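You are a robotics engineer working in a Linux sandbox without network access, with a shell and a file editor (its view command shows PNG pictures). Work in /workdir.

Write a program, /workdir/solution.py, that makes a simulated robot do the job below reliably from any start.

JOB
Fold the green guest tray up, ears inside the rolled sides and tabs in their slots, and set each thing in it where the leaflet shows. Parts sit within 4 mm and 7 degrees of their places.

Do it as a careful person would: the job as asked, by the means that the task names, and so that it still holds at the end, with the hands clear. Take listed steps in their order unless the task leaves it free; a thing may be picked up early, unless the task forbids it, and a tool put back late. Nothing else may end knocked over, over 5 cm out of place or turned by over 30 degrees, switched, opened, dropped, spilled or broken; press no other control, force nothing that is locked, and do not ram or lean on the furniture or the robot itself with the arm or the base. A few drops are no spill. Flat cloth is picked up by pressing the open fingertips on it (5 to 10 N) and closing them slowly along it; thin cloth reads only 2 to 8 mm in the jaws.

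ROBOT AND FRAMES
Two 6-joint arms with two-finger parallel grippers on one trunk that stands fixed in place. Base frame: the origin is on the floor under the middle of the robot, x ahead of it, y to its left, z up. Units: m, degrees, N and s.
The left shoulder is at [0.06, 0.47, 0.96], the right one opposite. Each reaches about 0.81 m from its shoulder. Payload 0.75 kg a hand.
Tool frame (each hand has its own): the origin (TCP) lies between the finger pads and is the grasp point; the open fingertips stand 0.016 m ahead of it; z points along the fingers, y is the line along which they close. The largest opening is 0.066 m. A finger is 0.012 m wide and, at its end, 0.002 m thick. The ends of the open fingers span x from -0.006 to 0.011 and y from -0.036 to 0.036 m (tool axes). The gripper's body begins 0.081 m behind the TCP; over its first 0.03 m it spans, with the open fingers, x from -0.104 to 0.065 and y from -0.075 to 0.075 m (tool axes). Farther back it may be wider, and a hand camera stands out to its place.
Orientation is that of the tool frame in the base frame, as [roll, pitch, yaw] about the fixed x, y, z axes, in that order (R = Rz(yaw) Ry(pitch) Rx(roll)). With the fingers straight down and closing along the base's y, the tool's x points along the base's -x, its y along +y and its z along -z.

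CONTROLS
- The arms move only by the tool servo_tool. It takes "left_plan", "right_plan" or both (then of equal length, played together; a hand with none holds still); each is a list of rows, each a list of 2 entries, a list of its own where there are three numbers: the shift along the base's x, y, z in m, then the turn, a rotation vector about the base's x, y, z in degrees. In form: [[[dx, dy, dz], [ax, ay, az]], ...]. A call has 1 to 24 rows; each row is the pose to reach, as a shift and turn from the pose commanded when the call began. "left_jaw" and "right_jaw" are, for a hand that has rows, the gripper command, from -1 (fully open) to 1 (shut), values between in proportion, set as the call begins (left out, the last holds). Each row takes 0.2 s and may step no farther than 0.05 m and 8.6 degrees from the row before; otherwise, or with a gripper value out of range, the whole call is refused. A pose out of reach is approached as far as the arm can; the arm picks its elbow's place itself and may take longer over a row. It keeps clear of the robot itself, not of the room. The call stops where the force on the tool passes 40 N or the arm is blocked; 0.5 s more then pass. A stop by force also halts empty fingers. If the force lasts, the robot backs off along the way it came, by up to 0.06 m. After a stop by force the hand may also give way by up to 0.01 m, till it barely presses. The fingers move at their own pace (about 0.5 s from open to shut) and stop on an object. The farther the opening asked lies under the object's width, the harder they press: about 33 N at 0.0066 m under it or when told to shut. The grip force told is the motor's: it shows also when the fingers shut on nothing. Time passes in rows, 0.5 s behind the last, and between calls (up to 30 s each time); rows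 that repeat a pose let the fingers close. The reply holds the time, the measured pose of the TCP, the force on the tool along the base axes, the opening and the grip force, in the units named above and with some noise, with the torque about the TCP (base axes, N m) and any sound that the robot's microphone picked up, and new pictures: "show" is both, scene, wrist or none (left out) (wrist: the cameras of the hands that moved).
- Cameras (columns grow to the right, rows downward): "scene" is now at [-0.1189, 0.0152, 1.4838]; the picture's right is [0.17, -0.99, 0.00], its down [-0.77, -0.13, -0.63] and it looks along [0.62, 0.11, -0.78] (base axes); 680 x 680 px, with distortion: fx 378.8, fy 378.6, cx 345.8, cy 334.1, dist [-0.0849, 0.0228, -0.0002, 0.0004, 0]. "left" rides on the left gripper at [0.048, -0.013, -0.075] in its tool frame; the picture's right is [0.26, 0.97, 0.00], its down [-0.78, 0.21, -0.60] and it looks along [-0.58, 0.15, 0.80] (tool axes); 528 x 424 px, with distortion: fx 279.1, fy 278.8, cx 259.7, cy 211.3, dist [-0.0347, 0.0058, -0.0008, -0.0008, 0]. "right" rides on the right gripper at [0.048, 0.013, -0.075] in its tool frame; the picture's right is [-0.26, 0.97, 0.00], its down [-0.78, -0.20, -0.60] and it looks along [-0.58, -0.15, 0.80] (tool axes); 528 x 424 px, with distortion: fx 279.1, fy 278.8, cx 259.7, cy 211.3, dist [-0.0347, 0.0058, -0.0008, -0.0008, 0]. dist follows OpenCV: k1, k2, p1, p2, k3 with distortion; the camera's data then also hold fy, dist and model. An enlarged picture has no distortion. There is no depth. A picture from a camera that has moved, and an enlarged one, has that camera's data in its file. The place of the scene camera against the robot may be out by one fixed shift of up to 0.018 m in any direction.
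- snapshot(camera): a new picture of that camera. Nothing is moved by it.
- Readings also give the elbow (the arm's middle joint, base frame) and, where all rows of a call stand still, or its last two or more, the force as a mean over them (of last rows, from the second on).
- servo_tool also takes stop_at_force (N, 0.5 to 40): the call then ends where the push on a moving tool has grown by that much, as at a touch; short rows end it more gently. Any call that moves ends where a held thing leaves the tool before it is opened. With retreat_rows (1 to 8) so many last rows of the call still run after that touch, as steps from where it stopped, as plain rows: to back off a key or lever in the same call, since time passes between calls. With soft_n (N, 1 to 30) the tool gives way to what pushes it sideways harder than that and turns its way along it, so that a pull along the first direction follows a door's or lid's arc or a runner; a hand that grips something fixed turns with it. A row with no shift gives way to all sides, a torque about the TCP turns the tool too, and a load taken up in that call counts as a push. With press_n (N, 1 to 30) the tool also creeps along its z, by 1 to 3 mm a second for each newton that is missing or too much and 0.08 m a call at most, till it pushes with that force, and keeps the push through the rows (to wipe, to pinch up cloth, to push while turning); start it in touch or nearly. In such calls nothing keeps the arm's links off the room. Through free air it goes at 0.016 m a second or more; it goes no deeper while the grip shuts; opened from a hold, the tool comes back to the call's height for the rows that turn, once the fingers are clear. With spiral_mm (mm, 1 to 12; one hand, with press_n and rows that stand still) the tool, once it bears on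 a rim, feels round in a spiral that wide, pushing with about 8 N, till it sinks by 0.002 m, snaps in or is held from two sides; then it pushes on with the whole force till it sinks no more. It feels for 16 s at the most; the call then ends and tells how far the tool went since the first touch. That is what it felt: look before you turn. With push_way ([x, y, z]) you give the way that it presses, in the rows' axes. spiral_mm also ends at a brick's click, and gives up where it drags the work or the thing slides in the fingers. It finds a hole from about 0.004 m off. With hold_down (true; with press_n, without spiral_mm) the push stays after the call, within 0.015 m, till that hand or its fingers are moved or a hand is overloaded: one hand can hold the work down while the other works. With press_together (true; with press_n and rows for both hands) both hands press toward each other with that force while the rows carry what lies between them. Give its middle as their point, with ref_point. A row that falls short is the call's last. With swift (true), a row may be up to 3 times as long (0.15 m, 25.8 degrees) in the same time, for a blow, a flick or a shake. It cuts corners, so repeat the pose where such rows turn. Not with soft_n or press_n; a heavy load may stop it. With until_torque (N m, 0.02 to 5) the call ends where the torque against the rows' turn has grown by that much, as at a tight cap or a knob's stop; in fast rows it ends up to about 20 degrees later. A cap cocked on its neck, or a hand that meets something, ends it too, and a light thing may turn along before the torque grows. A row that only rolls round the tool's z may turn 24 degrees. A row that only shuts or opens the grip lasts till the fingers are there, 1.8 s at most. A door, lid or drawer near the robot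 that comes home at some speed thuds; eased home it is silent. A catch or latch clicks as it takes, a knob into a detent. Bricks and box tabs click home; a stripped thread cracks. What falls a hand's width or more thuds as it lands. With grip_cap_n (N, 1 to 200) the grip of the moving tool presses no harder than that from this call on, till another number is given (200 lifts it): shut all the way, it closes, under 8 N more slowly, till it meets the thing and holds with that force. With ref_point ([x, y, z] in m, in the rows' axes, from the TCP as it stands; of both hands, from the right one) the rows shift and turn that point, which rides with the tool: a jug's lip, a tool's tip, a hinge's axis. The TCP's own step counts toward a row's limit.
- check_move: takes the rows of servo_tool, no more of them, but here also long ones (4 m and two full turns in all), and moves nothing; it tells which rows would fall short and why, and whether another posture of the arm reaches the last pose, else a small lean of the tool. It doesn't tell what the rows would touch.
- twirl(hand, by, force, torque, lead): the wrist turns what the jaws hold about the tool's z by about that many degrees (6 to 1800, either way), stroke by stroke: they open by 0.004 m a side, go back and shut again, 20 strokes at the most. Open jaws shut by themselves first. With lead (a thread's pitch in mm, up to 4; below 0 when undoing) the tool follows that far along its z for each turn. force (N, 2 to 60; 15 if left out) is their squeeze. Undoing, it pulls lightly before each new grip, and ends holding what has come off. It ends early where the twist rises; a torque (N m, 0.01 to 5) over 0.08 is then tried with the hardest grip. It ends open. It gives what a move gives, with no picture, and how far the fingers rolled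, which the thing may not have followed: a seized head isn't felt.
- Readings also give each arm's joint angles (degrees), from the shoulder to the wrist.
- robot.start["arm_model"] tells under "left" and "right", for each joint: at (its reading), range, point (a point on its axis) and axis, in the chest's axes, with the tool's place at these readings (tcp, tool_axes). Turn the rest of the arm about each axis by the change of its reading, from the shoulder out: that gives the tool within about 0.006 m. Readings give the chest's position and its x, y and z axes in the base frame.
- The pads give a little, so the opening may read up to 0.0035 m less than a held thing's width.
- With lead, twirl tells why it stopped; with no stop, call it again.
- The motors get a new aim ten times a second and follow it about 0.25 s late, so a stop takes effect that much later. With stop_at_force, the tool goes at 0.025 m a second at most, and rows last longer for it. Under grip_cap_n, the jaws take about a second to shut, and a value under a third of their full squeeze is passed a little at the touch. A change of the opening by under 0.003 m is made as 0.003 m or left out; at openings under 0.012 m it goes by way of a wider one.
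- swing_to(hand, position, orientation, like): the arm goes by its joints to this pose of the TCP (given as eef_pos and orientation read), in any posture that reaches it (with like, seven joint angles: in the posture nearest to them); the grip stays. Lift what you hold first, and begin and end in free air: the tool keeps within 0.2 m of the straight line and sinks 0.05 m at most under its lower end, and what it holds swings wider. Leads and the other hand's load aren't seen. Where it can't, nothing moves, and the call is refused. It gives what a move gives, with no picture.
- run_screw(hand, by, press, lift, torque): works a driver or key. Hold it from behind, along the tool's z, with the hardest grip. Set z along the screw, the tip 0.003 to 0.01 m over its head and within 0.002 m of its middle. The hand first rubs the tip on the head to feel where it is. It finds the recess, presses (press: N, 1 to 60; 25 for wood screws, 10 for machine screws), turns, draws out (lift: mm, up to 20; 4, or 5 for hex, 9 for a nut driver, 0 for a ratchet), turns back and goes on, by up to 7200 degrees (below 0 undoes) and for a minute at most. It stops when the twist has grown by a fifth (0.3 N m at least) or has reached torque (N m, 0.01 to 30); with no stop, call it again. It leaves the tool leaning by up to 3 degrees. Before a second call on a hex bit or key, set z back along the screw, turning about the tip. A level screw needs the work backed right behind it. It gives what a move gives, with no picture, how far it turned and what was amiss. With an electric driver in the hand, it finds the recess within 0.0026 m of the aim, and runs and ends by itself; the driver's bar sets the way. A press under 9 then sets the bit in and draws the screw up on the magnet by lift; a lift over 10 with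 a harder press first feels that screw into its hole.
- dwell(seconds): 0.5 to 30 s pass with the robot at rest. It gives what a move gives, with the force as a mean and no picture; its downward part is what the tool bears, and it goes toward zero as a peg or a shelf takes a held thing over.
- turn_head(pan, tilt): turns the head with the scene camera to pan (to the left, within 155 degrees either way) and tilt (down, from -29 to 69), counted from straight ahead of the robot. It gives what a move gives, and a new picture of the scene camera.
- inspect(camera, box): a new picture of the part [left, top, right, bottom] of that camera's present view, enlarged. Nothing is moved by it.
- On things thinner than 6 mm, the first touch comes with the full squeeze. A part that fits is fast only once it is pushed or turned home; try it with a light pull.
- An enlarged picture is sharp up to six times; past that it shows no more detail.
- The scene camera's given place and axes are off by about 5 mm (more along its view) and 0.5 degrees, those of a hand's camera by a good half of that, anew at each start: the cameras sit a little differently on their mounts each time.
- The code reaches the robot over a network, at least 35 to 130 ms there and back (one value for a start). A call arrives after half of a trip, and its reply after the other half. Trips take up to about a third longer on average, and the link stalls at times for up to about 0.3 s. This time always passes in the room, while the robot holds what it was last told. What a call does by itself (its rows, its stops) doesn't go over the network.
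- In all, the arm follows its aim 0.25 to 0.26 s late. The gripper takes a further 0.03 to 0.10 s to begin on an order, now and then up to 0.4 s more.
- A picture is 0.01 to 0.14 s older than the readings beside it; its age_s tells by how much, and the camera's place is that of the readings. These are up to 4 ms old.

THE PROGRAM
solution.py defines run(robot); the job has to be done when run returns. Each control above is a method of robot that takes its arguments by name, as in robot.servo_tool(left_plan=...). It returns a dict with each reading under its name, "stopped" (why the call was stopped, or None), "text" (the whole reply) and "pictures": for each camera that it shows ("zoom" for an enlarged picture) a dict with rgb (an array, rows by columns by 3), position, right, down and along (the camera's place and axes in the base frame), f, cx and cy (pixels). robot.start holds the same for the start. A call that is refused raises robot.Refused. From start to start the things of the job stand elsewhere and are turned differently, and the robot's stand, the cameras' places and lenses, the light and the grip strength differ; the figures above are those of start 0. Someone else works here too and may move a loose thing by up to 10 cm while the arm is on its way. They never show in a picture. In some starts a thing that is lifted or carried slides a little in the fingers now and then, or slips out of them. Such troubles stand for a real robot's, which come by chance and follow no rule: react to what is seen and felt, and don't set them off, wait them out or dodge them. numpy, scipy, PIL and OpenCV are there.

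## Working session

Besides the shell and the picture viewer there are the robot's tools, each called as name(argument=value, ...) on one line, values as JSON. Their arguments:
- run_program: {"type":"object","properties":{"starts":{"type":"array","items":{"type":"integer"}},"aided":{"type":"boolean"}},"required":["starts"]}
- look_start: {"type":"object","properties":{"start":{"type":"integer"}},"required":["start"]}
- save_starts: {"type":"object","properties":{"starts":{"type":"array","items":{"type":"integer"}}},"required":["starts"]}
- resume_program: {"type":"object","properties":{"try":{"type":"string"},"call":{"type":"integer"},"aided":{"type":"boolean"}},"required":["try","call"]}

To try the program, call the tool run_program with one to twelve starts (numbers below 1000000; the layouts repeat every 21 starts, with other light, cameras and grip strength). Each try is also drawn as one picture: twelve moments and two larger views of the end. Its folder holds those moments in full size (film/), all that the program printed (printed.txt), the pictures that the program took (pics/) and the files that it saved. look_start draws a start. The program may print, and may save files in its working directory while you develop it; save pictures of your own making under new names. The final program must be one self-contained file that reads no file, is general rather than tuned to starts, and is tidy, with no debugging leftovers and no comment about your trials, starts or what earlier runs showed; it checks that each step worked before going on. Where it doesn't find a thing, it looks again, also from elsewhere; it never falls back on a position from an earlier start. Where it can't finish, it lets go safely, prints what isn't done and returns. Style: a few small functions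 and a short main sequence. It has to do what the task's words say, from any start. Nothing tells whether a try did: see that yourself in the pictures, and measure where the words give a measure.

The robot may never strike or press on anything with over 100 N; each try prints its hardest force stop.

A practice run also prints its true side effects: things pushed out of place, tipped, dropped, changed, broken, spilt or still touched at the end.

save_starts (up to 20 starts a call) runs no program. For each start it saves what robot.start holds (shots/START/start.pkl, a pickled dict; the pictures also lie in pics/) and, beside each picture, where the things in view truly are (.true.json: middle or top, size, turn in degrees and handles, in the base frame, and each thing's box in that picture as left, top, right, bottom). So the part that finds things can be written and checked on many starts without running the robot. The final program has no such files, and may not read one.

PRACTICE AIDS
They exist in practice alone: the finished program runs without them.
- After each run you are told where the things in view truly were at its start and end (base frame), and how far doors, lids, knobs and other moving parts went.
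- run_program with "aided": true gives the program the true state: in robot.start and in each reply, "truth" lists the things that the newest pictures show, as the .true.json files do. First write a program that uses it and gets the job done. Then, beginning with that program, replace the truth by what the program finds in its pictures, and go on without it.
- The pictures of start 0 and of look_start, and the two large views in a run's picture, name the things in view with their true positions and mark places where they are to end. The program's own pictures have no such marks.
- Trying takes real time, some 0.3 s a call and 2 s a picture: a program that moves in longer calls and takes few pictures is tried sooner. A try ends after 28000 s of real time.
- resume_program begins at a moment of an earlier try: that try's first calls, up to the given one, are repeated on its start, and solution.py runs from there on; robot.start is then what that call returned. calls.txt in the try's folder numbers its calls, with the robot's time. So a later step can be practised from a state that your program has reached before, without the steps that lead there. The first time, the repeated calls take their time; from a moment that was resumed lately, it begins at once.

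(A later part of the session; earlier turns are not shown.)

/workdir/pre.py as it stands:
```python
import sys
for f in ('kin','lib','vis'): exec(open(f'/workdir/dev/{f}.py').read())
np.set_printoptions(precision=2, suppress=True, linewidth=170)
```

```bash
cd /workdir && cat dev/lib.py
```

```text
import numpy as np, cv2, pickle, os
from scipy.spatial.transform import Rotation as Rot
np.set_printoptions(precision=4, suppress=True, linewidth=160)
H=('left','right')
def unit(v):
    v=np.asarray(v,float); return v/np.linalg.norm(v)
def rv(axis,deg): return Rot.from_rotvec(unit(axis)*np.radians(deg)).as_matrix()
def frame(z,y):
    z=unit(z); y=np.asarray(y,float); y=unit(y-z*(y@z)); return np.column_stack([np.cross(y,z),y,z])
def proj(p,P):
    d=np.atleast_2d(P)-p['position']
    x,y,z=d@p['right'],d@p['down'],d@p['along']
    x=x/z;y=y/z
    if 'dist' in p:
        k1,k2,p1,p2,k3=p['dist']; r=x*x+y*y; s=1+k1*r+k2*r*r+k3*r**3
        x,y=x*s+2*p1*x*y+p2*(r+2*x*x), y*s+p1*(r+2*y*y)+2*p2*x*y
    return np.c_[p['cx']+p['f']*x,p['cy']+p.get('fy',p['f'])*y]
class Bot:
    def __init__(s,robot):
        s.robot=robot; s.r=robot.start; s.truth={}; s.cams={}; s.note(robot.start)
    def note(s,r):
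        if 'left_eef_pos' in r: s.r=r
        for t in r.get('truth') or []: s.truth[t['name'].replace('green guest ','')]=t
        for k,v in (r.get('pictures') or {}).items():
            if k!='zoom': s.cams[k]=v
        return r
    def pos(s,h): return np.array(s.r[h+'_eef_pos'])
    def R(s,h): return Rot.from_euler('xyz',s.r[h+'_orientation'],degrees=True).as_matrix()
    def F(s,h): return np.array(s.r[h+'_ft_force'])
    def tip(s,h): return s.pos(h)+0.016*s.R(h)[:,2]
    def servo(s,**k): return s.note(s.robot.servo_tool(**k))
    def shift(s,h,d,rot=(0,0,0),n=None,step=0.02,hold=0,jaw=None,**k):
        d=np.array(d,float); rot=np.array(rot,float)
        n=n or max(1,int(np.ceil(max(np.linalg.norm(d)/step,np.linalg.norm(rot)/8))))
        rows=[[list(d*(i+1)/n),list(rot*(i+1)/n)] for i in range(n)]
        rows+=rows[-1:]*hold
        k[h+'_plan']=rows
        if jaw is not None: k[h+'_jaw']=jaw
        return s.servo(**k)
    def go(s,h,tip,R=None,step=0.03,it=1,jaw=None,**k):
        for _ in range(it):
            R_=s.R(h) if R is None else R
            d=np.array(tip)-0.016*R_[:,2]-s.pos(h); rot=Rot.from_matrix(R_@s.R(h).T).as_rotvec(degrees=True)
            n=max(1,int(np.ceil(max(np.linalg.norm(d)/step,np.linalg.norm(rot)/8))))
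            m=int(np.ceil(n/24))
            for j in range(m): r=s.shift(h,d/m,rot/m,n=int(np.ceil(n/m)),jaw=jaw,**k)
        return r
    def say(s,h,tag=''):
        print(tag,h,'t',s.r['clock'],'tip',s.tip(h),'z',s.R(h)[:,2],'F',s.F(h),'op',s.r[h+'_opening'],'stop',s.r['stopped'])
    def zoom(s,P,size=0.15,cam='scene'):
        p=s.cams[cam]; u,v=proj(p,P)[0]; w=p['f']*size/((np.array(P)-p['position'])@p['along'])/2
        return s.note(s.robot.inspect(camera=cam,box=[int(u-w),int(v-w),int(u+w),int(v+w)]))['pictures']['zoom']
    def angles(s,tag=''):
        t=s.truth.get('tray',{})
        print(tag,'tray',t.get('centre'),t.get('yaw'),t.get('tilt'),{''.join(w[0] for w in k.split()[1:]):v['now'] for k,v in sorted(s.truth.items()) if 'now' in v})
def ik(h,tip,R):
    """joint angles (pan, shoulder, elbow, roll, pitch) and wrist distance"""
    sg=1 if h=='left' else -1
    S=np.array([0.06,0.47*sg,0.96]); W=np.array(tip)-0.216*R[:,2]; d=W-S; D=np.linalg.norm(d)
    a,c=0.3058,0.300
    if D>a+c: return D,None
    r=np.hypot(d[0],d[1]); u=np.array([d[0]/r,d[1]/r,0]); el=np.arctan2(d[2],r)+np.arccos((a*a+D*D-c*c)/(2*a*D))
    E=S+a*(np.cos(el)*u+np.sin(el)*np.array([0,0,1])); f=(W-E)/c
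    return D,dict(E=E,W=W,bend=np.degrees(np.arccos(f@R[:,2])),sh=90-np.degrees(el))
BAND=np.array([0.1,0.72,0.43,0.15,0.2,0.1]); SAG=np.array([0,-0.78,-0.62,0,0,0.])
STIFF=np.array([43,265,227,10,37,10.4])
DOWN=np.diag([-1.,1,-1])
def slerp(A,B,t): return Rot.from_rotvec(Rot.from_matrix(B@A.T).as_rotvec()*t).as_matrix()@A
def angle(A,B): return np.degrees(Rot.from_matrix(A@B.T).magnitude())
class Arm:
    def __init__(s,b,h,off=np.zeros(6)):
        s.b,s.h=b,h; s.off=np.array(off,float); s.pt=np.array([0,0,0.016])
        s.cp,s.cR=b.pos(h)+[0.002,-0.0015 if h=='left' else 0.0015,0.007],DOWN.copy(); s.bias=SAG.copy(); s.s=np.zeros(6)
        s.qd=ikq(h,b.pos(h),b.R(h))+s.off
        s.tip,s.R=s.now(); s.band=BAND.copy(); s.log=[]; s.f=np.zeros(3); s.f0=np.zeros(3); s.qf=s.qd
    def q(s): return ikq(s.h,s.b.pos(s.h),s.b.R(s.h),s.qd-s.off)+s.off
    def now(s):
        p,R=fk(s.h,s.q()); return p+R@s.pt,R
    def use(s,pt):
        pt=np.array(pt)/1000; s.tip=s.tip+s.R@(pt-s.pt); s.pt=pt
    def rows(s,poses):
        out=[]; p0,R0=s.cp,s.cR
        for i,(tip,R) in enumerate(poses):
            s.qd=ikq(s.h,tip-R@s.pt,R,s.qd); f=s.f0+(s.f-s.f0)*(i+1)/len(poses)
            q=s.qd+np.degrees(jac(s.h,s.qd).T@np.r_[f,np.cross(R@s.pt,f)]/STIFF)
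            s.s=np.clip(s.s+(q-s.qf)/0.06,-1,1); s.qf=q
            s.cp,s.cR=fk(s.h,q-s.off+s.bias+s.band*s.s); s.tip,s.R=tip,R
            out.append([list(s.cp-p0),list(Rot.from_matrix(s.cR@R0.T).as_rotvec(degrees=True))])
        s.f0=s.f
        return out
    def line(s,way,step=0.02):
        out=[]; p0,R0=s.tip,s.R
        for p,R in way:
            p=np.array(p,float); R=R0 if R is None else R
            n=max(1,int(np.ceil(max(np.linalg.norm(p-p0)/step,angle(R,R0)/5))))
            out+=[(p0+(p-p0)*(i+1)/n,slerp(R0,R,(i+1)/n)) for i in range(n)]; p0,R0=p,R
        return out
    def play(s,poses,jaw=None,**k):
        if jaw is not None: k[s.h+'_jaw']=jaw
        for i in range(0,len(poses),24):
            k[s.h+'_plan']=s.rows(poses[i:i+24]); r=s.b.servo(**k)
            if r['stopped']:
                print('STOP',s.h,r['stopped'][:90]); f=s.f; s.sync()
                if 'held thing' in r['stopped']: s.f=f; return s.play(s.line(poses[-1:],0.004))
                raise RuntimeError('force stop')
            if r.get('sound') or 'click' in r['text']: print('SOUND',r.get('sound'),[l for l in r['text'].split('\n') if 'click' in l])
        s.log.append((s.qd,ikq(s.h,s.cp,s.cR,s.qd),s.q(),s.s.copy(),s.b.F(s.h),np.array(r[s.h+'_ft_torque'])))
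        return r
    def sync(s):
        s.cp,s.cR=s.b.pos(s.h),s.b.R(s.h); s.tip,s.R=s.now(); s.qd=s.qf=s.q(); s.f=s.f0=np.zeros(3)
    def jaws(s,op,n=2,**k):
        return s.b.servo(**{s.h+'_plan':[[[0,0,0],[0,0,0]]]*n,s.h+'_jaw':1-op/33},**k)
    def push(s,f,n=3,**k):
        s.f=s.b.T.R@np.array(f,float); return s.play([(s.tip,s.R)]*n,**k)
    def to(s,p,R=None,step=0.02,learn=0,f=None,**k):
        if f is not None: s.f=s.b.T.R@np.array(f,float)
        r=s.play(s.line([(p,R)],step),**k)
        if learn: s.learn(learn)
        return r
    def learn(s,g=1.):
        e=s.qd-s.q(); s.bias+=g*np.clip(e,-1,1)*(np.abs(s.s)>0.99)
    def err(s): return s.now()[0]-s.tip
    def say(s,tag=''):
        p,R=s.now(); T=s.b.T
        print(tag,s.h[0],'tip',np.round(T.loc(p)*1000,1),'err',np.round(T.R.T@s.err()*1000,1),round(angle(s.R,R),1),'F',np.round(T.R.T@s.b.F(s.h),1),'op',s.b.r[s.h+'_opening'],'bend',round(s.qd[4]),'D',round(np.linalg.norm(s.tip-0.216*s.R[:,2]-shoulder(s.h)),3))
class Tray:
    def __init__(s,c,yaw): s.c=np.array([c[0],c[1],0.74]); s.yaw=yaw; s.R=Rz(yaw)
    def p(s,x,y,z): return s.c+s.R@[x/1000,y/1000,z/1000]
    def loc(s,p): return s.R.T@(p-s.c)
    def tool(s,lean_x,lean_y,xaz):
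        """tool pointing down, its tip leading by lean_x/lean_y degrees along the tray's x/y; xaz: azimuth of the tool's x"""
        z=unit([np.tan(np.radians(lean_x)),np.tan(np.radians(lean_y)),-1]); x=np.array([np.cos(np.radians(xaz)),np.sin(np.radians(xaz)),0])
        y=np.cross([0,0,-1],x)
        if abs(lean_x*x[0]+lean_y*x[1])>=0: x=unit(np.cross(y,z)); y=np.cross(z,x)
        return s.R@np.column_stack([x,y,z])
OFF13={'left':[-0.55,0.51,-0.38,3.08,1.53,-1.16],'right':[2.25,1.09,-0.63,-6.9,-1.02,0.13]}
def setup(robot,state=None,off=OFF13):
    b=Bot(robot); A={h:Arm(b,h,off[h]) for h in H}
    if state:
        st=pickle.load(open(state,'rb')); b.cams={**st['cams'],**b.cams}; b.truth={**st['truth'],**b.truth}
        for h in H: A[h].__dict__.update(st[h])
    b.A=A; t=b.truth['tray']; b.T=Tray(t['centre'],t['yaw']%180-90); b.flip=t['yaw']>0
    return b,A['left'],A['right'],b.T
def save(b,name='state.pkl'):
    pickle.dump({'cams':b.cams,'truth':b.truth,**{h:{k:v for k,v in a.__dict__.items() if k not in('b','log')} for h,a in b.A.items()}},open(name,'wb'))
def look(b,tag='',P=None,size=0.4,cam=None):
    b.truth={k:v for k,v in b.truth.items() if 'now' not in v}
    if cam: b.note(b.robot.snapshot(camera=cam))
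    else: b.zoom(b.T.c+[0.02,0,0.01] if P is None else P+[0.025,0,0],size)
    t=b.truth['tray']
    sw=str.maketrans('lrfb','rlbf') if b.flip else {}
    print('   ',tag,'tray',t['centre'],t['yaw'],t['tilt'],' '.join(sorted(''.join(w[0] for w in k.split()[1:]).translate(sw)+'=%.0f'%v['now'] for k,v in b.truth.items() if 'now' in v and abs(v['now'])>0.4)))
def retray(b):
    t=b.truth['tray']; b.T.__init__(t['centre'],t['yaw']%180-90)
def press(a,T,x,y,R,depth=8,jaw=1):
    a.to(T.p(x,y,60),R,jaw=jaw); a.to(T.p(x,y,20),learn=1); a.to(T.p(x,y,10),learn=1);a.to(T.p(x,y,6),learn=1)
    a.to(T.p(x,y,-depth),step=0.004)
def both(b,pl,pr,**k):
    n=max(len(pl),len(pr)); pl=pl+pl[-1:]*(n-len(pl)); pr=pr+pr[-1:]*(n-len(pr))
    for i in range(0,n,24):
        r=b.servo(left_plan=b.A['left'].rows(pl[i:i+24]),right_plan=b.A['right'].rows(pr[i:i+24]),**k)
        if r['stopped']: print('STOP both',r['stopped'])
def to2(b,pl,pr,Rl=None,Rr=None,step=0.02,learn=0,**k):
    L,R=b.A['left'],b.A['right']; both(b,L.line([(pl,Rl)],step),R.line([(pr,Rr)],step),**k)
    if learn: L.learn(learn); R.learn(learn)
from scipy.spatial import cKDTree
def slab(lo,hi,lo2=None,hi2=None,step=7):
    """surface points of a box (or a frustum along z whose far end has the x,y range lo2,hi2), mm"""
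    lo,hi=np.array(lo,float),np.array(hi,float); n=np.maximum(2,np.ceil((hi-lo)/step).astype(int)+1)
    if lo2 is not None: n[:2]=np.maximum(n[:2],np.ceil((np.array(hi2)-lo2)/step).astype(int)+1)
    g=np.stack(np.meshgrid(*[np.linspace(0,1,k) for k in n],indexing='ij'),-1).reshape(-1,3); g=g[((g==0)|(g==1)).any(1)]
    P=lo+g*(hi-lo)
    if lo2 is not None: P[:,:2]=P[:,:2]*g[:,2:]+(lo2+g[:,:2]*(np.array(hi2)-lo2))*(1-g[:,2:])
    return P
BODY=np.vstack([slab([-22,-76,-98],[26,76,-70]),slab([26,-25,-90],[65,25,-66]),slab([-122,-24,-140],[-66,24,-92]),slab([-66,-20,-132],[-20,20,-112]),slab([-44,-30,-230],[26,30,-98])])
FING=np.vstack([slab([-3,0,-50],[8,2,16],[-28,6],[28,26],3),slab([-22,7,-70],[22,27,-50])])
def cloud(opening,p=None,R=None):
    f=FING+[0,opening*500,0]; P=np.vstack([f,f*[1,-1,1],BODY])/1000
    return P if p is None else p+P@R.T
def gap(P,Q): return cKDTree(P).query(Q)[0].min()
def handgap(b):
    c=[cloud(b.r[h+'_opening'],a.tip-a.R@a.pt,a.R) for h,a in b.A.items()]; return round(gap(*c)*1000)
def jac(h,q):
    p,R=fk(h,q); J=[]
    for i in range(6):
        d=np.zeros(6); d[i]=0.01; p2,R2=fk(h,q+d); J.append(np.r_[p2-p,Rot.from_matrix(R2@R.T).as_rotvec()]/np.radians(0.01))
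    return np.array(J).T
def drag(b,dx,dy=0,dyaw=0):
    L,R,T=b.A['left'],b.A['right'],b.T; L.use([8,0,16]); R.use([8,0,16])
    to2(b,T.p(10,75,40),T.p(10,-75,40),T.tool(0,-25,90),T.tool(0,25,-90),left_jaw=1,right_jaw=1)
    for z in (20,10,6): to2(b,T.p(10,75,z),T.p(10,-75,z),learn=1)
    L.f=R.f=np.array([0,0,-5.])
    to2(b,T.p(10,75,1.6),T.p(10,-75,1.6),step=0.002)
    k=1.42; e=75*np.radians(dyaw)*k; L.f=R.f=T.R@np.r_[unit([dx,dy])*2,-5.]
    to2(b,T.p(10+dx*k-e,75+dy*k,1.6),T.p(10+dx*k+e,-75+dy*k,1.6),step=0.008)
    L.f=R.f=np.array([0,0,-2.]); to2(b,L.tip,R.tip); L.f=R.f=np.zeros(3)
    to2(b,L.tip+[0,0,0.04],R.tip+[0,0,0.04]); look(b,'dragged'); retray(b)
def hold(a,T,x,y,R,f=14):
    a.use([8,0,16]); a.to(T.p(x,y,50),R,jaw=1)
    for z in (20,10,6): a.to(T.p(x,y,z),learn=1)
    a.to(T.p(x,y,1.6),step=0.002,f=[0,0,-3]); a.push([0,0,-f])
def hinge(b,name):
    if b.flip: name=' '.join({'left':'right','right':'left','front':'back','back':'front'}.get(w,w) for w in name.split())
    return b.truth.get('tray '+name,{'now':np.nan})['now']
```

```bash
cd /workdir && cat dev/fold.py && cat dev/vis.py
```

```text
EZ=np.array([0,0,1.])
def cs(a): return np.cos(np.radians(a)),np.sin(np.radians(a))
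def side(a): return 1 if a.h=='left' else -1
def tool(u,tilt,w,lean):
    (c,s),(cl,sl)=cs(tilt),cs(lean); z0=-c*EZ-s*u; z=cl*z0-sl*w; x=cl*w+sl*z0
    return np.column_stack([x,np.cross(z,x),z])
class Site:
    """u outward from a crease, w along it"""
    def __init__(s,T,u,w,d): s.u,s.w=T.R@np.array([*u,0.]),T.R@np.array([*w,0.]); s.o=T.c+s.u*d/1000+EZ*0.0008
    def p(s,u,w,z): return s.o+(s.u*u+s.w*w+EZ*z)/1000
    def arc(s,a,r,w): c,n=cs(a); return s.p(r*c,w,r*n)
    def tool(s,tilt,lean): return tool(s.u,tilt,s.w,lean)
    def outer(s,R): return np.sign(R[:,1]@s.u)
    def normal(s,a): c,n=cs(a); return -n*s.u+c*EZ
def spring(a,k): return k*(a-max(0,0.57*(a-12.5)))
def holdat(a,T,x,y,lean=30,f=10,top=0,lx=0):
    a.use([8,0,16]); R=tool(T.R[:,0],lx,T.R[:,1]*side(a),lean)
    a.to(T.p(x,y,70),R,jaw=1)
    for z in (20,10,6): a.to(T.p(x,y,z+top),learn=1)
    a.to(T.p(x,y,1.6),step=0.003,f=[0,0,-3]); a.push([0,0,-f])
def letgo(a,z=70):
    a.push([0,0,0]); a.to(a.tip+EZ*z/1000)
def sweep(b,a,S,w,a0,top=138,k=2.0,show=False):
    o=S.outer(a.R)
    for g in [x for x in (10,20,30,40,50,60,75,90,105,120,130,140,150) if a0<x<top]+[top]:
        r=np.interp(g,[45,75],[41.5,32]); a.use([3,o*33,np.interp(g,[50,75],[4,16])])
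        a.f=S.normal(g+np.interp(g,[30,60],[30,0]))*(spring(g,k)/r+np.interp(g,[30,60],[1,0]))
        a.to(S.arc(g,r,w),step=0.005)
        if show and g in show: a.say(g); look(b,cam=a.h)
    a.f=np.zeros(3)
    a.play(a.line([(S.arc(g,32,w),None) for g in (120,100,80,60,50)]+[(S.p(35,w,60),None)],0.01))
def front(b,B,A):
    T=b.T; sg=side(B); B.to(T.p(-80,100*sg,80))
    holdat(A,T,25,-15*sg,35)
    S=Site(T,(-1,0),(0,sg),56); R=S.tool(20,25); B.use([3,S.outer(R)*33,4])
    B.to(S.p(62,30,40),R,jaw=-1); B.to(S.p(55,30,0),learn=1); B.to(S.p(44,30,0),learn=1)
    sweep(b,B,S,30,0,show=(138,)); letgo(A); look(b,'front',cam=B.h); retray(b)
def pinch(a,S,ang,w,lean=25,r=22,tilt=None):
    R=S.tool(90-ang if tilt is None else tilt,lean); a.use([3,0,16]); p=S.arc(ang,r,w)
    a.to(p-R[:,2]*0.06,R,jaw=0.1); a.to(p-R[:,2]*0.025,learn=1); a.to(p,learn=1); a.play([(p,R)]*4,jaw=1,grip_cap_n=200)
def unpinch(a):
    a.f=np.zeros(3); a.play([(a.tip,a.R)]*2,jaw=0.1); a.to(a.tip-a.R[:,2]*0.05)
def swung(pose,c,axis,a,turn=None):
    p,R=pose; return c+rv(axis,a)@(p-c), rv(axis,a if turn is None else turn)@R
def precrease_back(b,B,A,top=55):
    T=b.T; sg=side(B); B.to(T.p(60,120*sg,110)); ang=hinge(b,'front wall')
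    F=Site(T,(-1,0),(0,-sg),56); pinch(A,F,ang,40); look(b,'pinched',cam=B.h)
    holdat(B,T,76,50*sg,25,f=7,lx=20); B.say('held'); print('gap',handgap(b))
    g=(A.tip,A.R); c=T.p(56,0,0.8); ax=T.R[:,1]
    path=lambda angs:[swung(g,c,ax,a,max(a-8,0)) for a in angs]
    A.play(path(np.arange(2,31,2))); A.say(30); look(b,'30',cam=B.h)
    A.play(path(np.arange(32,top+1,2))); A.say(top); B.say(); look(b,'top',cam=B.h); look(b); print('gap',handgap(b))
    A.play(path(np.arange(top,15,-3))); letgo(B,40)
    A.play(path(np.arange(15,-1,-3))); look(b,'down',cam=B.h); unpinch(A); look(b,'free',cam=B.h); retray(b)
def back(b,B,A,top=138):
    T=b.T; sg=side(B); a0=hinge(b,'back wall'); B.to(T.p(80,100*sg,80))
    holdat(A,T,-12,-25*sg,25); A.say('hold')
    S=Site(T,(1,0),(0,sg),56); R=S.tool(18,25); B.use([3,S.outer(R)*33,4])
    B.to(S.p(62,40,50),R,jaw=-1); B.to(S.arc(a0,41.5,40)+S.u*0.014,learn=1); B.to(S.arc(a0,41.5,40)+S.u*0.003,learn=1); B.say('at'); print('gap',handgap(b))
    sweep(b,B,S,40,a0+3,top=top,k=1.2,show=(90,140,150,top)); letgo(A); look(b,'back',cam=B.h); retray(b)
def ear(b,B,fx,gap=12,lean=12,show=0):
    T=b.T; sg=side(B); al=hinge(b,'front wall' if fx<0 else 'back wall'); S=Site(T,(fx,0),(0,sg),56)
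    P=lambda n,v,h=18:S.arc(al,h,103.5+v)+S.normal(al)*n/1000
    R=S.tool(6,lean); B.use([3,0,16]); L=lambda t:show and look(b,t,cam=B.h)
    B.to(P(-25-23,30,80),R,jaw=1-46/33); B.to(P(-25-23,30),learn=1)
    B.play(B.line([(P(n-23,v),None) for n,v in ((8,30),(24,19),(31,0))],0.006)); L('90')
    B.play(B.line([(P(15,-10),None),(P(15,-24),None)],0.004),jaw=1-36/33); L('in')
    for op in (24,gap):
        B.to(P(op/2-1,-24),jaw=1-op/33,step=0.01)
    L('shut'); B.say()
    B.to(P(gap/2-1,-20,75),step=0.01); look(b,'free',cam=B.h)
def precrease_end(b,B,top=62,lean=8,w=0,slide=40):
    T=b.T; sg=side(B); F=Site(T,(-1,0),(0,sg),56); pinch(B,F,hinge(b,'front wall'),w,lean=lean)
    g=(B.tip,B.R); c=T.p(0,105*sg,0.8); ax=-sg*T.R[:,0]
    def path(angs):
        out=[]
        for a in angs:
            p,R=swung(g,c,ax,a); out.append((p-sg*T.R[:,1]*slide/1000*(1-cs(a)[0])/(1-cs(top)[0]),R))
        return out
    B.f=np.array([0,0,-1.]); B.play(path(np.arange(2,31,2))); look(b,'30'); B.say()
    B.play(path(np.arange(32,top+1,2))); look(b,'top'); B.say()
    B.f=np.zeros(3); B.play(path(np.r_[np.arange(top,0,-3),0])); unpinch(B); look(b,'free'); retray(b)
def raise_end(b,B,w=0,top=115):
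    T=b.T; sg=side(B); S=Site(T,(0,sg),(-1,0),105); a0=hinge(b,('left' if sg>0 else 'right')+' outer wall')
    R=S.tool(22,0); B.use([3,S.outer(R)*33,16]); e=88*np.array(cs(a0))
    B.to(S.p(e[0]+6,w,e[1]+40),R,jaw=-1); B.to(S.p(e[0]+3,w,e[1]-14),learn=1); B.say(); print('gap',handgap(b))
    B.to(S.p(45,w,28),step=0.005); look(b,'45',cam=B.h)
    B.to(S.arc(60,33,w),step=0.005); look(b,'60',cam=B.h)
    B.play(B.line([(S.arc(a,33,w),None) for a in range(70,top+1,5)],0.005)); look(b,'top',cam=B.h); B.say(); print('gap',handgap(b))
    B.to(S.arc(45,36,w),step=0.008); B.to(B.tip+B.R[:,2]*-0.07); look(b,'free',cam=B.h)
def roll_end(b,B,w=0):
    T=b.T; sg=side(B); S=Site(T,(0,sg),(-1,0),105); a0=hinge(b,('left' if sg>0 else 'right')+' outer wall')
    R=S.tool(18,0); o=S.outer(R); op=34; B.use([3,-o*op/2,16])
    B.to(S.arc(a0-14,120,w),R,jaw=1-op/33); B.to(S.arc(a0-12,76,w),learn=1)
    B.play(B.line([(S.arc(a,76,w),None) for a in np.linspace(a0-5,85,5)],0.006))
    Q=lambda g,r=27:S.p(-2-r*cs(g)[1],w,44+r*cs(g)[0])
    for g in range(15,121,15): B.to(Q(g),S.tool(18*max(0,1-g/80),0),step=0.004); look(b,g,cam=B.h)
    B.say()
    B.use([3,0,16])
    for c,z,op in ((-6,25,22),(-3.5,20,12)):
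        B.to(S.p(c,w,z),step=0.003); r=B.jaws(op); print(r['stopped']); look(b,op,cam=B.h)
    B.say(); return S
def press_ears(b,A,f=6):
    T=b.T; sg=side(A); S=Site(T,(-1,0),(0,sg),0); R=S.tool(0,6); A.use([2.5,0,16])
    A.to(S.p(0,104,80),R,jaw=1-44/33); A.to(S.p(0,104,52),learn=1); A.to(S.p(0,104,44),learn=1)
    A.to(S.p(0,104,37),f=[0,0,-1],step=0.002)
    for op,z in ((36,33),(28,29),(22,26)):
        A.to(S.p(0,104,z),f=[0,0,-f*(44-op)/22],step=0.002,jaw=1-op/33)
    A.say(); look(b,'ears')
def lock(b,B,S,w=0):
    r=B.jaws(0,4); print([l for l in r['text'].split('\n') if 'sound' in l or 'click' in l]); look(b,'shut',cam=B.h)
    B.to(S.p(-2.5,w,15),f=[0,0,-5],step=0.002); look(b,'down',cam=B.h); B.say()
    B.push([0,0,0]); B.jaws(30); B.to(B.tip+EZ*0.08); look(b,'free',cam=B.h)
def upright(b,A,w=55,ang=93,f=4):
    T=b.T; F=Site(T,(-1,0),(0,side(A)),56); a0=hinge(b,'front wall'); pinch(A,F,a0,w,lean=22)
    A.f=np.array([0,0,-f]); A.play([(F.arc(a,22,w),F.tool(90-a,22)) for a in np.linspace(a0,ang,6)]); A.say('upright')
def roll2(b,B,w=0,zb=6,show=1):
    T=b.T; sg=side(B); S=Site(T,(0,sg),(-1,0),105); a0=hinge(b,('left' if sg>0 else 'right')+' outer wall')
    R=S.tool(18,0); o=S.outer(R); op=42; B.use([3,-o*op/2,16]); L=lambda t:show and look(b,t,cam=B.h)
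    B.to(S.arc(a0-14,120,w),R,jaw=1-op/33); B.to(S.arc(a0-12,76,w),learn=1)
    B.play(B.line([(S.arc(a,76,w),None) for a in np.linspace(a0-5,85,5)],0.006))
    Q=lambda g,r=27:S.p(-2-r*cs(g)[1],w,44+r*cs(g)[0])
    B.play(B.line([(Q(g),S.tool(18*max(0,1-g/80),0)) for g in range(15,121,15)],0.006)); L(120); B.say()
    B.use([3,0,16])
    for c,z,op in ((-5,22,36),(-6,zb,32)):
        B.to(S.p(c,w,z),step=0.003,jaw=1-op/33); L(z); B.say()
    for c,op in ((-5,22),(-3,12),(-2.5,0)):
        B.to(S.p(c,w,zb),step=0.003); r=B.jaws(op,4); print(r['stopped'],[l for l in r['text'].split('\n') if 'sound' in l or 'click' in l]); 
        if r['stopped']: B.sync()
        L(op); B.say()
    B.jaws(24); B.sync(); B.to(B.tip+EZ*0.08); L('free')
from scipy.optimize import least_squares
from scipy.ndimage import map_coordinates, gaussian_filter1d
TABLE=0.74; CARD=0.0016
def rmat(v): return Rot.from_rotvec(v).as_matrix()
def outline(step=0.004):
    """points on the flat blank's edges and their outward normals"""
    segs=[[(0.0975,0),(0.0975,0.103)],[(0.0957,0.104),(0.0937,0.129)],[(0.0937,0.129),(0.0805,0.154)],[(0.0805,0.154),(0.0615,0.154)],
          [(0.053,0.156),(0.0503,0.1915)],[(0.0503,0.1915),(0.041,0.1915)],[(0.018,0.1915),(0,0.1915)],
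          [(0.0175,0.0985),(0.0175,0.102)],[(0.0175,0.102),(0.041,0.102)],[(0.041,0.102),(0.041,0.0985)],[(0.041,0.0985),(0.0175,0.0985)]]
    P=[];N=[];I=[]
    for i,(a,b) in enumerate(segs):
        a,b=np.array(a),np.array(b); L=np.linalg.norm(b-a); d=(b-a)/L; n=max(1,int(L/step))
        for t in (np.arange(n)+0.5)/n:
            for sx in (1,-1):
                for sy in (1,-1):
                    p=a+(b-a)*t; P.append([p[0]*sx,p[1]*sy,CARD]); N.append([d[1]*sx,-d[0]*sy,0]); I.append(i)
    return np.array(P),np.array(N),np.array(I)
def moved(pic,x,about):
    R=rmat(x[3:6]); o=dict(pic); o['position']=about+R@(pic['position']-about)+x[:3]
    for k in ('right','down','along'): o[k]=R@pic[k]
    return o
def edges(pic,P,N,reach):
    im=pic['rgb'].astype(np.float32); g=im[...,1]-im[...,0]; v=im.mean(2)
    uv=proj(pic,P); t=proj(pic,P+np.cross(N,[0,0,1])*1e-3)-uv; n=np.c_[t[:,1],-t[:,0]]; n/=np.linalg.norm(n,axis=1)[:,None]
    n*=np.sign(((proj(pic,P+N*1e-3)-uv)*n).sum(1))[:,None]
    s=np.arange(-reach-4,reach+4.1,0.5); X=uv[:,None]+s[None,:,None]*n[:,None]
    G=sum(map_coordinates(g,[X[...,1]+k*n[:,None,0],X[...,0]-k*n[:,None,1]],order=1,cval=np.nan) for k in (-1,0,1))/3
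    V=map_coordinates(v,[X[...,1],X[...,0]],order=1,cval=np.nan)
    D=-gaussian_filter1d(np.nan_to_num(G),2,axis=1,order=1)
    ok=np.zeros_like(D,bool); ok[:,8:-8]=(G[:,2:-14]>15)&(G[:,13:-3]<0.4*G[:,2:-14])&(V[:,16:]>0.85*V[:,:-16])
    D2=np.where(ok,D,0)/(1+(s/reach)**2); j=D2.argmax(1).clip(1,len(s)-2); i=np.arange(len(P))
    a,b,c=D[i,j-1],D[i,j],D[i,j+1]; good=(D2[i,j]>1)&(b>=a)&(b>=c)&((P-pic['position'])@pic['along']>0.02)
    off=s[j]+0.25*(a-c)/np.minimum(a-2*b+c,-1e-6)
    return uv+off[:,None]*n,n,good
def fit_cam(pic,P,N,about,reaches=(30,20,10,5,3),x0=None,prior=(0.01,0.08)):
    x=np.zeros(6) if x0 is None else x0.copy(); w=np.repeat(1/np.array(prior),3)
    for reach in reaches:
        E,n,good=edges(moved(pic,x,about),P,N,reach)
        if good.sum()<10: return x,0,9,None
        f=lambda x:np.r_[((proj(moved(pic,x,about),P[good])-E[good])*n[good]).sum(1)/(reach/6),x*w]
        sol=least_squares(f,x,loss='cauchy',x_scale=1/w); x=sol.x
    r=sol.fun[:-6]*reach/6
    return x,int((np.abs(r)<1).sum()),np.median(np.abs(r)),(good,r,sol.jac)
```

```bash
cd /workdir && for i in 4 10 11 12 13 14 15 16 17 18 19 20 21 22 23 24 25; do echo "--- e$i"; cat dev/e$i.py; done; echo; cat t5.py; cat t6.py; cat sel.py; cat dev/plot.py
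```

```text
--- e4
def run(robot):
    b=Bot(robot); rng=np.random.default_rng(0); T=b.truth['tray']; c=np.array(T['centre']); out=[]
    A={h:Arm(b,h) for h in H}
    for h,sg in (('left',1),('right',-1)): A[h].to([0.33,0.33*sg,0.95],DOWN,learn=1)
    for h,sg in (('left',1),('right',-1)):
        a=A[h]; n=0
        while n<22:
            tip=c+[rng.uniform(-0.1,0.0),sg*rng.uniform(0.0,0.16),rng.uniform(0.07,0.15)]
            az=np.radians(rng.uniform(10,100)); tl=np.radians(rng.uniform(0,45))
            z=np.array([np.sin(tl)*np.cos(az),-sg*np.sin(tl)*np.sin(az),-np.cos(tl)])
            ro=np.radians(rng.uniform(10,120)); x=np.array([-np.cos(ro),sg*np.sin(ro),0])
            R=frame(z,np.cross(z,x))
            D,k=ik(h,tip,R)
            if D>0.59: continue
            n+=1
            a.to(tip,R); r=a.to(tip,R,show='wrist'); a.say()
            out.append((h,{k:v for k,v in r.items() if k!='truth'},a.log[-1])); a.learn(0.5)
        a.to([0.33,0.33*sg,0.95],DOWN)
    b.note(robot.snapshot(camera='scene'))
    z=b.zoom(c,0.45)
    pickle.dump((out,T,z,b.cams['scene']),open('out.pkl','wb'))
--- e10
def run(robot):
    b,L,R,T=setup(robot,'/workdir/runs/018_start13/state.pkl'); y=70
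    print('gap',handgap(b))
    L.to(T.p(-110,y,50),T.tool(15,-25,90)); R.to(T.p(-20,-25,30)); look(b); retray(b)
    press(R,T,0,-10,T.tool(-5,42,-90),8); R.say(); look(b); retray(b)
    L.to(T.p(-110,y,20),learn=1); L.to(T.p(-108,y,6),learn=1)
    for x,z in ((-80,8),(-62,18),(-48,20),(-38,20),(-30,20),(-22,20)):
        L.to(T.p(x,y,z),step=0.007); L.say(); print('gap',handgap(b)); look(b,'held',cam='left')
        L.to(T.p(x-30,y,z-3),step=0.01); look(b,'free',cam='left')
    b.note(robot.dwell(seconds=10)); look(b,'free 10',cam='left')
    look(b)
    save(b)
--- e11
def run(robot):
    b,L,R,T=setup(robot); rng=np.random.default_rng(0); out=[]
    to2(b,T.p(0,75,60),T.p(0,-75,60),T.tool(0,-35,90),T.tool(0,35,-90),left_jaw=1,right_jaw=1)
    def cmd(a,q):
        p,Rm=fk(a.h,q); row=[list(p-a.cp),list(Rot.from_matrix(Rm@a.cR.T).as_rotvec(degrees=True))]; a.cp,a.cR=p,Rm
        return [row]*4
    R.to(T.p(0,-150,100))
    q0=ikq('left',L.cp,L.cR,L.qd)
    for i in range(40):
        q=q0+rng.uniform(-1,1,6)*[0.4,0.9,0.6,0.6,0.6,0.6]
        r=b.servo(left_plan=cmd(L,q)); out.append(('free',q,L.q()-L.off,b.F('left'),np.array(r['left_ft_torque'])))
    b.servo(left_plan=cmd(L,q0))
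    press(L,T,0,60,L.R,10); q0=ikq('left',L.cp,L.cR,L.qd)
    for i in range(30):
        q=q0+rng.uniform(-1,1,6)*[1.5,0.5,0.5,2,1,1]
        r=b.servo(left_plan=cmd(L,q)); out.append(('stuck',q,L.q()-L.off,b.F('left'),np.array(r['left_ft_torque'])))
    pickle.dump(out,open('out.pkl','wb'))
--- e12
def run(robot):
    b,L,R,T=setup(robot); y=30
    R.to(T.p(0,-200,150))
    def tool(t,lean=30): return T.R@Ry(-t)@T.R.T@T.tool(0,-lean,90)
    print(tool(10)[:,2], T.R.T@tool(0)[:,1])
    L.use([8,33,16])
    L.to(T.p(-37,y,50),tool(2.2),jaw=-1)
    for z in (20,10,6): L.to(T.p(-37,y,z),learn=1)
    L.to(T.p(-37,y,1.6),step=0.004); L.say(); L.push([0,0,-12]); L.say(); look(b,cam='left')
    L.push([0,0,-12],n=6,jaw=1,grip_cap_n=8); L.say(); print(b.r['left_grip_force']); look(b,cam='left')
    for t in (-5,-10,-15,-20,-30):
        g=b.r['left_opening']*1000; tip=L.tip; L.use([8,g/2,16])
        L.to(tip,tool(t)); L.say(t); print(b.r['left_grip_force']); look(b,cam='left')
    save(b)
--- e13
def run(robot):
    b,L,R,T=setup(robot); L.use([8,0,16]); R.use([8,0,16])
    to2(b,T.p(10,75,60),T.p(10,-75,60),T.tool(0,-25,90),T.tool(0,25,-90),left_jaw=1,right_jaw=1)
    for z in (20,10,6): to2(b,T.p(10,75,z),T.p(10,-75,z),learn=1)
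    L.f=R.f=np.array([0,0,-5.])
    to2(b,T.p(10,75,1.6),T.p(10,-75,1.6),step=0.002); L.say(); R.say(); look(b)
    L.f=R.f=np.array([-2,0,-5.])
    for x in (-10,-35,-65):
        to2(b,T.p(x,75,1.6),T.p(x,-75,1.6),step=0.008); L.say(); R.say(); look(b)
    L.f=R.f=np.zeros(3); to2(b,L.tip,R.tip);  L.say(); R.say()
    to2(b,T.p(-65,75,40),T.p(-65,-75,40)); R.to(T.p(0,-200,150)); look(b); retray(b)
    save(b,'s1.pkl')
    y=0
    def tool(t,lean=30): return T.R@Ry(-t)@T.R.T@T.tool(0,-lean,90)
    L.use([8,33,16])
    L.to(T.p(-39,y,60),tool(15),jaw=-1)
    for z in (20,10,6): L.to(T.p(-39,y,z),learn=1)
    L.to(T.p(-39,y,1.6),step=0.002,f=[0,0,-10]); L.say(); look(b,cam='left')
    L.push([0,0,-10],n=6,jaw=1,grip_cap_n=4); L.say(); print(b.r['left_grip_force']); look(b,cam='left')
    for t in (10,5,0,-5,-10,-15,-20,-25,-30):
        g=b.r['left_opening']*1000; tip=L.tip; L.use([8,g/2,16])
        L.to(tip,tool(t)); L.say(t); print(b.r['left_grip_force']); look(b,cam='left')
    L.to(L.tip,tool(0),jaw=-1,f=[0,0,0]);look(b,cam='left')
    save(b)
--- e14
def run(robot):
    b,L,R,T=setup(robot); y=30
    drag(b,-70,8,-2)
    L.to(T.p(-80,100,80))
    hold(R,T,25,-10,T.tool(-10,42,-90)); R.say(); look(b); retray(b)
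    save(b,'s1.pkl')
    def tool(t,lean=30): return T.R@Ry(-t)@T.R.T@T.tool(0,-lean,90)
    L.use([2,-33,4]); L.to(T.p(-120,y,40),tool(25,25),jaw=-1); L.to(T.p(-110,y,0),learn=1); L.to(T.p(-100,y,0),learn=1); print('gap',handgap(b))
    def go(a,F=3,n=3):
        c,s=np.cos(np.radians(a)),np.sin(np.radians(a)); r=41.5 if a<45 else max(32,41.5-(a-45)*0.3)
        if a>50: L.use([2,-33,min(16,4+(a-50)*0.5)])
        L.to(T.p(-56-r*c,y,r*s),step=0.005,f=[F*s+(F*0.5*c if a<45 else 0),0,F*c-(F*0.5*s if a<45 else 0)])
    for a in (0,10,20,30,45,60,75): go(a,min(3,1+a/10)); L.say(a); look(b,cam='left')
    save(b,'s2.pkl')
    for top in (75,90,105,120,135,150):
        go(top-15); go(top); L.say(top); print('gap',handgap(b)); look(b,'held',cam='left')
        go(top-30,0); go(max(top-60,30),0); look(b,'free',cam='left'); go(top-30,1)
    save(b)
--- e15
def run(robot):
    b,L,R,T=setup(robot)
    drag(b,-70,8,-2)
    front(b,L,R); save(b,'s1.pkl')
    back(b,L,R)
    save(b)
--- e16
def run(robot):
    b,L,R,T=setup(robot,'/workdir/runs/024_start13/s1.pkl')
    precrease_back(b,L,R); save(b,'s2.pkl')
    back(b,L,R)
    save(b)
--- e17
def run(robot):
    b,L,R,T=setup(robot,'/workdir/runs/025_start13/state.pkl')
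    L.to(L.tip+[0,0.05,0.04])
    holdat(R,T,0,-50,25,f=9)
    ear(b,L,-1,show=1); ear(b,L,1,show=1); letgo(R); retray(b)
    R.to(T.p(0,-120,90)); holdat(L,T,0,45,22,f=9)
    ear(b,R,-1); ear(b,R,1); letgo(L); look(b); retray(b)
    save(b)
--- e18
def run(robot):
    b,L,R,T=setup(robot,'/workdir/runs/028_start13/state.pkl')
    R.to(T.p(0,-200,150))
    precrease_end(b,L); save(b,'s1.pkl'); L.to(T.p(0,130,110))
    holdat(R,T,0,-50,25,f=9)
    raise_end(b,L); save(b,'s2.pkl'); print('time',b.r['clock'])
    roll_end(b,L); letgo(R); look(b)
    save(b)
--- e19
def run(robot):
    b,L,R,T=setup(robot,'/workdir/runs/029_start13/s1.pkl')
    L.to(T.p(0,130,110))
    upright(b,R); look(b); retray(b)
    raise_end(b,L,top=92); save(b,'s2.pkl'); print('time',b.r['clock'])
    roll_end(b,L); unpinch(R); look(b)
    save(b)
--- e20
def run(robot):
    b,L,R,T=setup(robot,'/workdir/runs/025_start13/s2.pkl')
    back(b,L,R,top=162); save(b,'s1.pkl')
    L.to(L.tip+[0,0.05,0.04])
    holdat(R,T,0,-50,25,f=9)
    ear(b,L,-1); ear(b,L,1); letgo(R); retray(b)
    R.to(T.p(0,-120,90)); holdat(L,T,0,45,22,f=9)
    ear(b,R,-1); ear(b,R,1); letgo(L); look(b); retray(b)
    R.to(T.p(0,-200,150))
    precrease_end(b,L); L.to(T.p(0,130,110))
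    upright(b,R); look(b); retray(b)
    raise_end(b,L,top=92); save(b,'s2.pkl'); print('time',b.r['clock'])
    roll_end(b,L); unpinch(R); look(b)
    save(b)
--- e21
def run(robot):
    b,L,R,T=setup(robot,'/workdir/runs/030_start13/s2.pkl')
    unpinch(R); look(b,'unpinched'); retray(b); press_ears(b,R,8); save(b,'s1.pkl'); print('time',b.r['clock'])
    S=roll_end(b,L); lock(b,L,S); letgo(R); look(b)
    save(b)
--- e22
def run(robot):
    b,L,R,T=setup(robot,'/workdir/runs/034_start13/s1.pkl')
    sv=b.servo
    def servo(**k):
        r=sv(**k)
        if 'left_plan' in k:
            qc=ikq('left',L.cp,L.cR,L.qd); q=L.q()-L.off
            tau=jac('left',q).T@np.r_[b.F('left'),r['left_ft_torque']]
            print('   err',np.round(L.q()-L.qd,2),'cmd-q',np.round(qc-q,2),'fromF',np.round(-np.degrees(tau/STIFF),2),'s',np.round(L.s,1),'bias',np.round(L.bias,2))
            if r['stopped'] or 'ound' in r['text']: print(r['text'][:300],'...',r['text'][-300:], [k for k in r])
        return r
    b.servo=servo
    roll2(b,L); letgo(R); look(b)
    save(b)
--- e23
def run(robot):
    b=Bot(robot); rng=np.random.default_rng(1); D=[]
    r=b.servo(left_plan=[[[0,0.02*i,0],[0,0,0]] for i in (1,2)],right_plan=[[[0,-0.02*i,0],[0,0,0]] for i in (1,2)],stop_at_force=0.5)
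    print(r['text'])
    C={h:(b.pos(h),b.R(h)) for h in H}; Q={h:ikq(h,*C[h]) for h in H}
    def rec(tag,n):
        for h in H: D.append(dict(h=h,tag=tag,n=n,qc=Q[h].copy(),q=ikq(h,b.pos(h),b.R(h),Q[h]),F=np.r_[b.F(h),b.r[h+'_ft_torque']],t=b.r['clock'],stop=b.r['stopped']))
    def goq(T,n,tag):
        k={}
        for h in H:
            p0,R0=C[h]; rows=[]
            for i in range(n):
                p,R=fk(h,Q[h]+(T[h]-Q[h])*(i+1)/n); rows.append([list(p-p0),list(Rot.from_matrix(R@R0.T).as_rotvec(degrees=True))])
            k[h+'_plan']=rows; C[h]=(p,R); Q[h]=T[h].copy()
        b.servo(**k); rec(tag,n)
    rec('start',0)
    for x,y,z,tilt,lean in ((0.40,0.15,0.90,0,20),(0.50,0.14,0.88,-15,25),(0.32,0.17,0.88,15,5)):
        Q0={}
        for h,sg in zip(H,(1,-1)):
            R=tool(np.array([-1.,0,0]),tilt,np.array([0,sg,0.]),lean); Q0[h]=ikq(h,np.array([x,y*sg,z]),R,Q[h])
        goq(Q0,20,'far'); goq(Q0,3,'hold')
        for i in range(36):
            sc=rng.choice([0.4,1,2.5]); T={h:np.clip(Q[h]+rng.normal(size=6)*sc*[0.7,1,1,1.5,1.5,1.5],Q0[h]-4,Q0[h]+4) for h in H}
            goq(T,int(rng.choice([2,3,6])),'move'); goq(T,1,'hold')
            if i%3==0: goq(T,4,'hold2')
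    pickle.dump(D,open('D.pkl','wb'))
--- e24
def run(robot):
    b=Bot(robot); rng=np.random.default_rng(1); D=[]; HH=['right']
    C={h:(b.pos(h),b.R(h)) for h in HH}; Q={h:ikq(h,*C[h]) for h in HH}
    def rec(tag,n):
        for h in HH: D.append(dict(h=h,tag=tag,n=n,qc=Q[h].copy(),q=ikq(h,b.pos(h),b.R(h),Q[h]),F=np.r_[b.F(h),b.r[h+'_ft_torque']],t=b.r['clock'],stop=b.r['stopped'],ja=b.r[h+'_joint angles']))
    def goq(T,n,tag,**k):
        for h in HH:
            p0,R0=C[h]; rows=[]
            for i in range(n):
                p,R=fk(h,Q[h]+(T[h]-Q[h])*(i+1)/n); rows.append([list(p-p0),list(Rot.from_matrix(R@R0.T).as_rotvec(degrees=True))])
            k[h+'_plan']=rows; C[h]=(p,R); Q[h]=T[h].copy()
        b.servo(**k); rec(tag,n)
        if b.r['stopped']: print(b.r['stopped'])
    rec('start',0)
    for i in range(0): r=b.note(robot.dwell(seconds=1)); print(b.pos('right'),b.r['right_joint angles'],b.F('right'))
    goq(Q,3,'hold')
    Q0={'right':ikq('right',C['right'][0]+[0,0,0.1],C['right'][1])}
    goq(Q0,12,'far'); goq(Q0,3,'hold')
    for i in range(30):
        sc=rng.choice([1,2.5]); T={h:np.clip(Q[h]+rng.normal(size=6)*sc*[0.7,1,1,1.5,1.5,1.5],Q0[h]-2.5,Q0[h]+2.5) for h in HH}
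        goq(T,int(rng.choice([2,3,6])),'move'); goq(T,1,'hold')
    for sg in (1,-1):
        goq({'right':Q0['right']-sg*2},4,'move'); goq({'right':Q0['right']+sg*2},6,'move')
        for t in (0.5,0.5,1,2,4,8,15,30): b.note(robot.dwell(seconds=t)); print(t,np.round(Q['right']-ikq('right',b.pos('right'),b.R('right'),Q['right']),2),b.F('right'))
    pickle.dump(D,open('D.pkl','wb'))
--- e25
def run(robot):
    b=Bot(robot)
    for n,t in b.truth.items():
        if n in('mouthwash','hand lotion','guest soap','cotton pad box','lip balm tin'): print(n,t); b.zoom(np.array(t['centre']),0.11)
    p=b.cams['scene']
    f=2400/p['f']
    for box in ([60,290,440,520],[-330,250,100,520],[150,90,500,330]):
        u0,v0,u1,v1=[(box[0]+248.7)/f+p['cx'],(box[1]-719.6)/f+p['cy'],(box[2]+248.7)/f+p['cx'],(box[3]-719.6)/f+p['cy']]
        robot.inspect(camera='scene',box=[int(u0),int(v0),int(u1),int(v1)])

exec(open('pre.py').read())
def jac(h,q):
    p,R=fk(h,q); J=[]
    for i in range(6):
        p2,R2=fk(h,q+np.eye(6)[i]*1e-3); J.append(np.r_[p2-p,Rot.from_matrix(R2@R.T).as_rotvec()]/np.radians(1e-3))
    return np.array(J).T
def grav(h,q):
    # torque arms of unit masses
    p,R=fk(h,q); A=Rz(q[0])@Ry(q[1]); S=shoulder(h); E=S+A@[0,0,UPPER]; W=p-HAND*R[:,2]
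    J=jac(h,q); G=W+0.09*R[:,2]-0.012*R[:,0]; g=np.array([0,0,-9.81]); ax=J[3:].T
    t=np.array([ax[j]@np.cross(G-o,0.9*g) for j,o in enumerate([S,S,E,W,W,W])])
    t[1]+=ax[1]@(np.cross((E+W)/2-S,0.9*g)+np.cross(S+(E-S)*0.6-S,0.8*g)); t[2]+=ax[2]@np.cross((W-E)/2,0.9*g)
    return t
for run in sys.argv[1:]:
  res=pickle.load(open(run+'/fit.pkl','rb'))
  for h in H:
    L=[r for r in res if r[0]==h and r[2]>60]
    Gs=[grav(h,r[5][2]) for r in L]
    def f(x,use,raw=False):
        o=[]
        for (_,d,n,m,J,(qd,qc,q,s,F,M)),g in zip(L,Gs):
            p,R=fk(h,q); dq=x[:6]+use[0]*x[12:18]*g+use[1]*x[18:24]*np.tanh(g/0.05)+use[2]*x[24:30]*s
            p2,R2=fk(h,q+dq); p2=p2+R2@x[6:9]/1000+np.r_[x[30:32],0]/1000; R2=R2@Rot.from_rotvec(x[9:12],degrees=True).as_matrix()
            e=np.r_[p2-p-d[:3],Rot.from_matrix(R2@(rmat(d[3:])@R).T).as_rotvec()]
            o.append(np.r_[e[:3]*1000,np.degrees(e[3:])]*([1]*6 if raw else [1,1,1,4,4,4]))
        return np.array(o) if raw else np.r_[np.ravel(o),x*np.r_[[0.1]*6,[0.15]*3,[1]*3,[0.1]*6,[0.3]*12,1,1]]
    for use in ((0,0,0),(1,0,0),(1,1,0),(1,1,1)):
        x=least_squares(f,np.zeros(32),args=(use,)).x
        print(h,use,'res',f(x,use,True).std(0),'off',x[:6],'cam',x[6:12])
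        if sum(use): print('      grav',x[12:18],'lash',x[18:24],'fric',x[24:30])
    print('g range',np.min(Gs,0),np.max(Gs,0))
exec(open('pre.py').read())
import json
P,N,I=outline(); ims=[]
for s in (13,0,7,10,11,16):
    d=pickle.load(open(f'shots/{s}/start.pkl','rb')); pic=d['pictures']['scene']
    T=[t for t in json.load(open(f'shots/{s}/pics/000_scene.true.json'))['things'] if t['name']=='green guest tray'][0]
    c=np.array(T['centre']); c[2]=TABLE; RT=Rz((T['yaw']%180)-90)
    x,n,m,ex=fit_cam(pic,P[I<7]@RT.T+c,N[I<7]@RT.T,pic['position'],reaches=(16,10,6,4,3),prior=(0.015,0.01))
    print(s,n,m,x[:3]*1000,np.degrees(x[3:])); pic=moved(pic,x,pic['position'])
    k=900; Y,X=np.meshgrid(np.arange(0.45,-0.42,-1/k),np.arange(0.72,0.18,-1/k))
    uv=proj(pic,np.c_[X.ravel(),Y.ravel(),np.full(X.size,TABLE)]).astype(np.float32).reshape(*X.shape,2)
    im=cv2.remap(pic['rgb'],uv[...,0],uv[...,1],cv2.INTER_CUBIC)
    for xx in np.arange(0.2,0.72,0.05):
        v=int((0.72-xx)*k); cv2.line(im,(0,v),(im.shape[1],v),(255,0,0),1) if xx<0.41 else None; cv2.putText(im,'%.2f'%xx,(0,v),0,0.4,(255,0,0))
    cv2.putText(im,str(s),(60,20),0,0.7,(255,255,0),2); ims.append(im)
cv2.imwrite('pics/m.png',np.vstack([np.hstack(ims[i:i+2]) for i in range(0,6,2)])[:,:,::-1])
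import glob,cv2,sys,numpy as np
fs=sorted(f for f in glob.glob(f'/workdir/runs/{sys.argv[1]}*/pics/*.png') if '/000_' not in f)
print(len(fs)); sel=[fs[int(i)] for i in sys.argv[2].split(',')]; c=int(sys.argv[3]) if len(sys.argv)>3 else 4; S=int(sys.argv[4]) if len(sys.argv)>4 else 380
ims=[]
for f in sel:
    im=cv2.imread(f); h=int(S*0.8); k=min(S/im.shape[1],h/im.shape[0]); im=cv2.resize(im,None,fx=k,fy=k,interpolation=cv2.INTER_AREA); o=np.zeros((h,S,3),np.uint8); o[:im.shape[0],:im.shape[1]]=im[:h,:S]
    cv2.putText(o,f.split('/')[-1][:-4],(4,14),0,0.45,(0,255,255),1); ims.append(o)
while len(ims)%c: ims.append(ims[0]*0)
cv2.imwrite('/workdir/pics/m.png',np.vstack([np.hstack(ims[i:i+c]) for i in range(0,len(ims),c)]))
import numpy as np,cv2
COL=[(200,0,0),(0,0,220),(0,150,0),(200,0,200),(0,140,200),(90,90,90)]
def panel(series,title='',S=250):
    im=np.full((S,S,3),255,np.uint8); X=np.concatenate([s[0] for s in series]); Y=np.concatenate([s[1] for s in series])
    x0,x1,y0,y1=X.min(),X.max(),Y.min(),Y.max(); f=lambda x,y:(int(8+(x-x0)/(x1-x0+1e-9)*(S-16)),int(S-16-(y-y0)/(y1-y0+1e-9)*(S-36)))
    cv2.line(im,f(0,y0),f(0,y1),(200,200,200)); cv2.line(im,f(x0,0),f(x1,0),(200,200,200))
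    for x,y,c,m in series:
        for a,b,k in zip(x,y,np.broadcast_to(c,len(x))):
            if m=='x': cv2.drawMarker(im,f(a,b),COL[k%6],cv2.MARKER_TILTED_CROSS,4)
            else: cv2.circle(im,f(a,b),2,COL[k%6],-1)
    cv2.putText(im,title,(2,11),0,0.38,(0,0,0)); cv2.putText(im,'x %.2f..%.2f y %.2f..%.2f'%(x0,x1,y0,y1),(2,S-3),0,0.38,(0,0,0)); cv2.rectangle(im,(0,0),(S-1,S-1),(0,0,0))
    return im
def grid(ims,c,name='pics/m.png'):
    ims=list(ims)
    while len(ims)%c: ims.append(ims[0]*0)
    cv2.imwrite(name,np.vstack([np.hstack(ims[i:i+c]) for i in range(0,len(ims),c)]))
```

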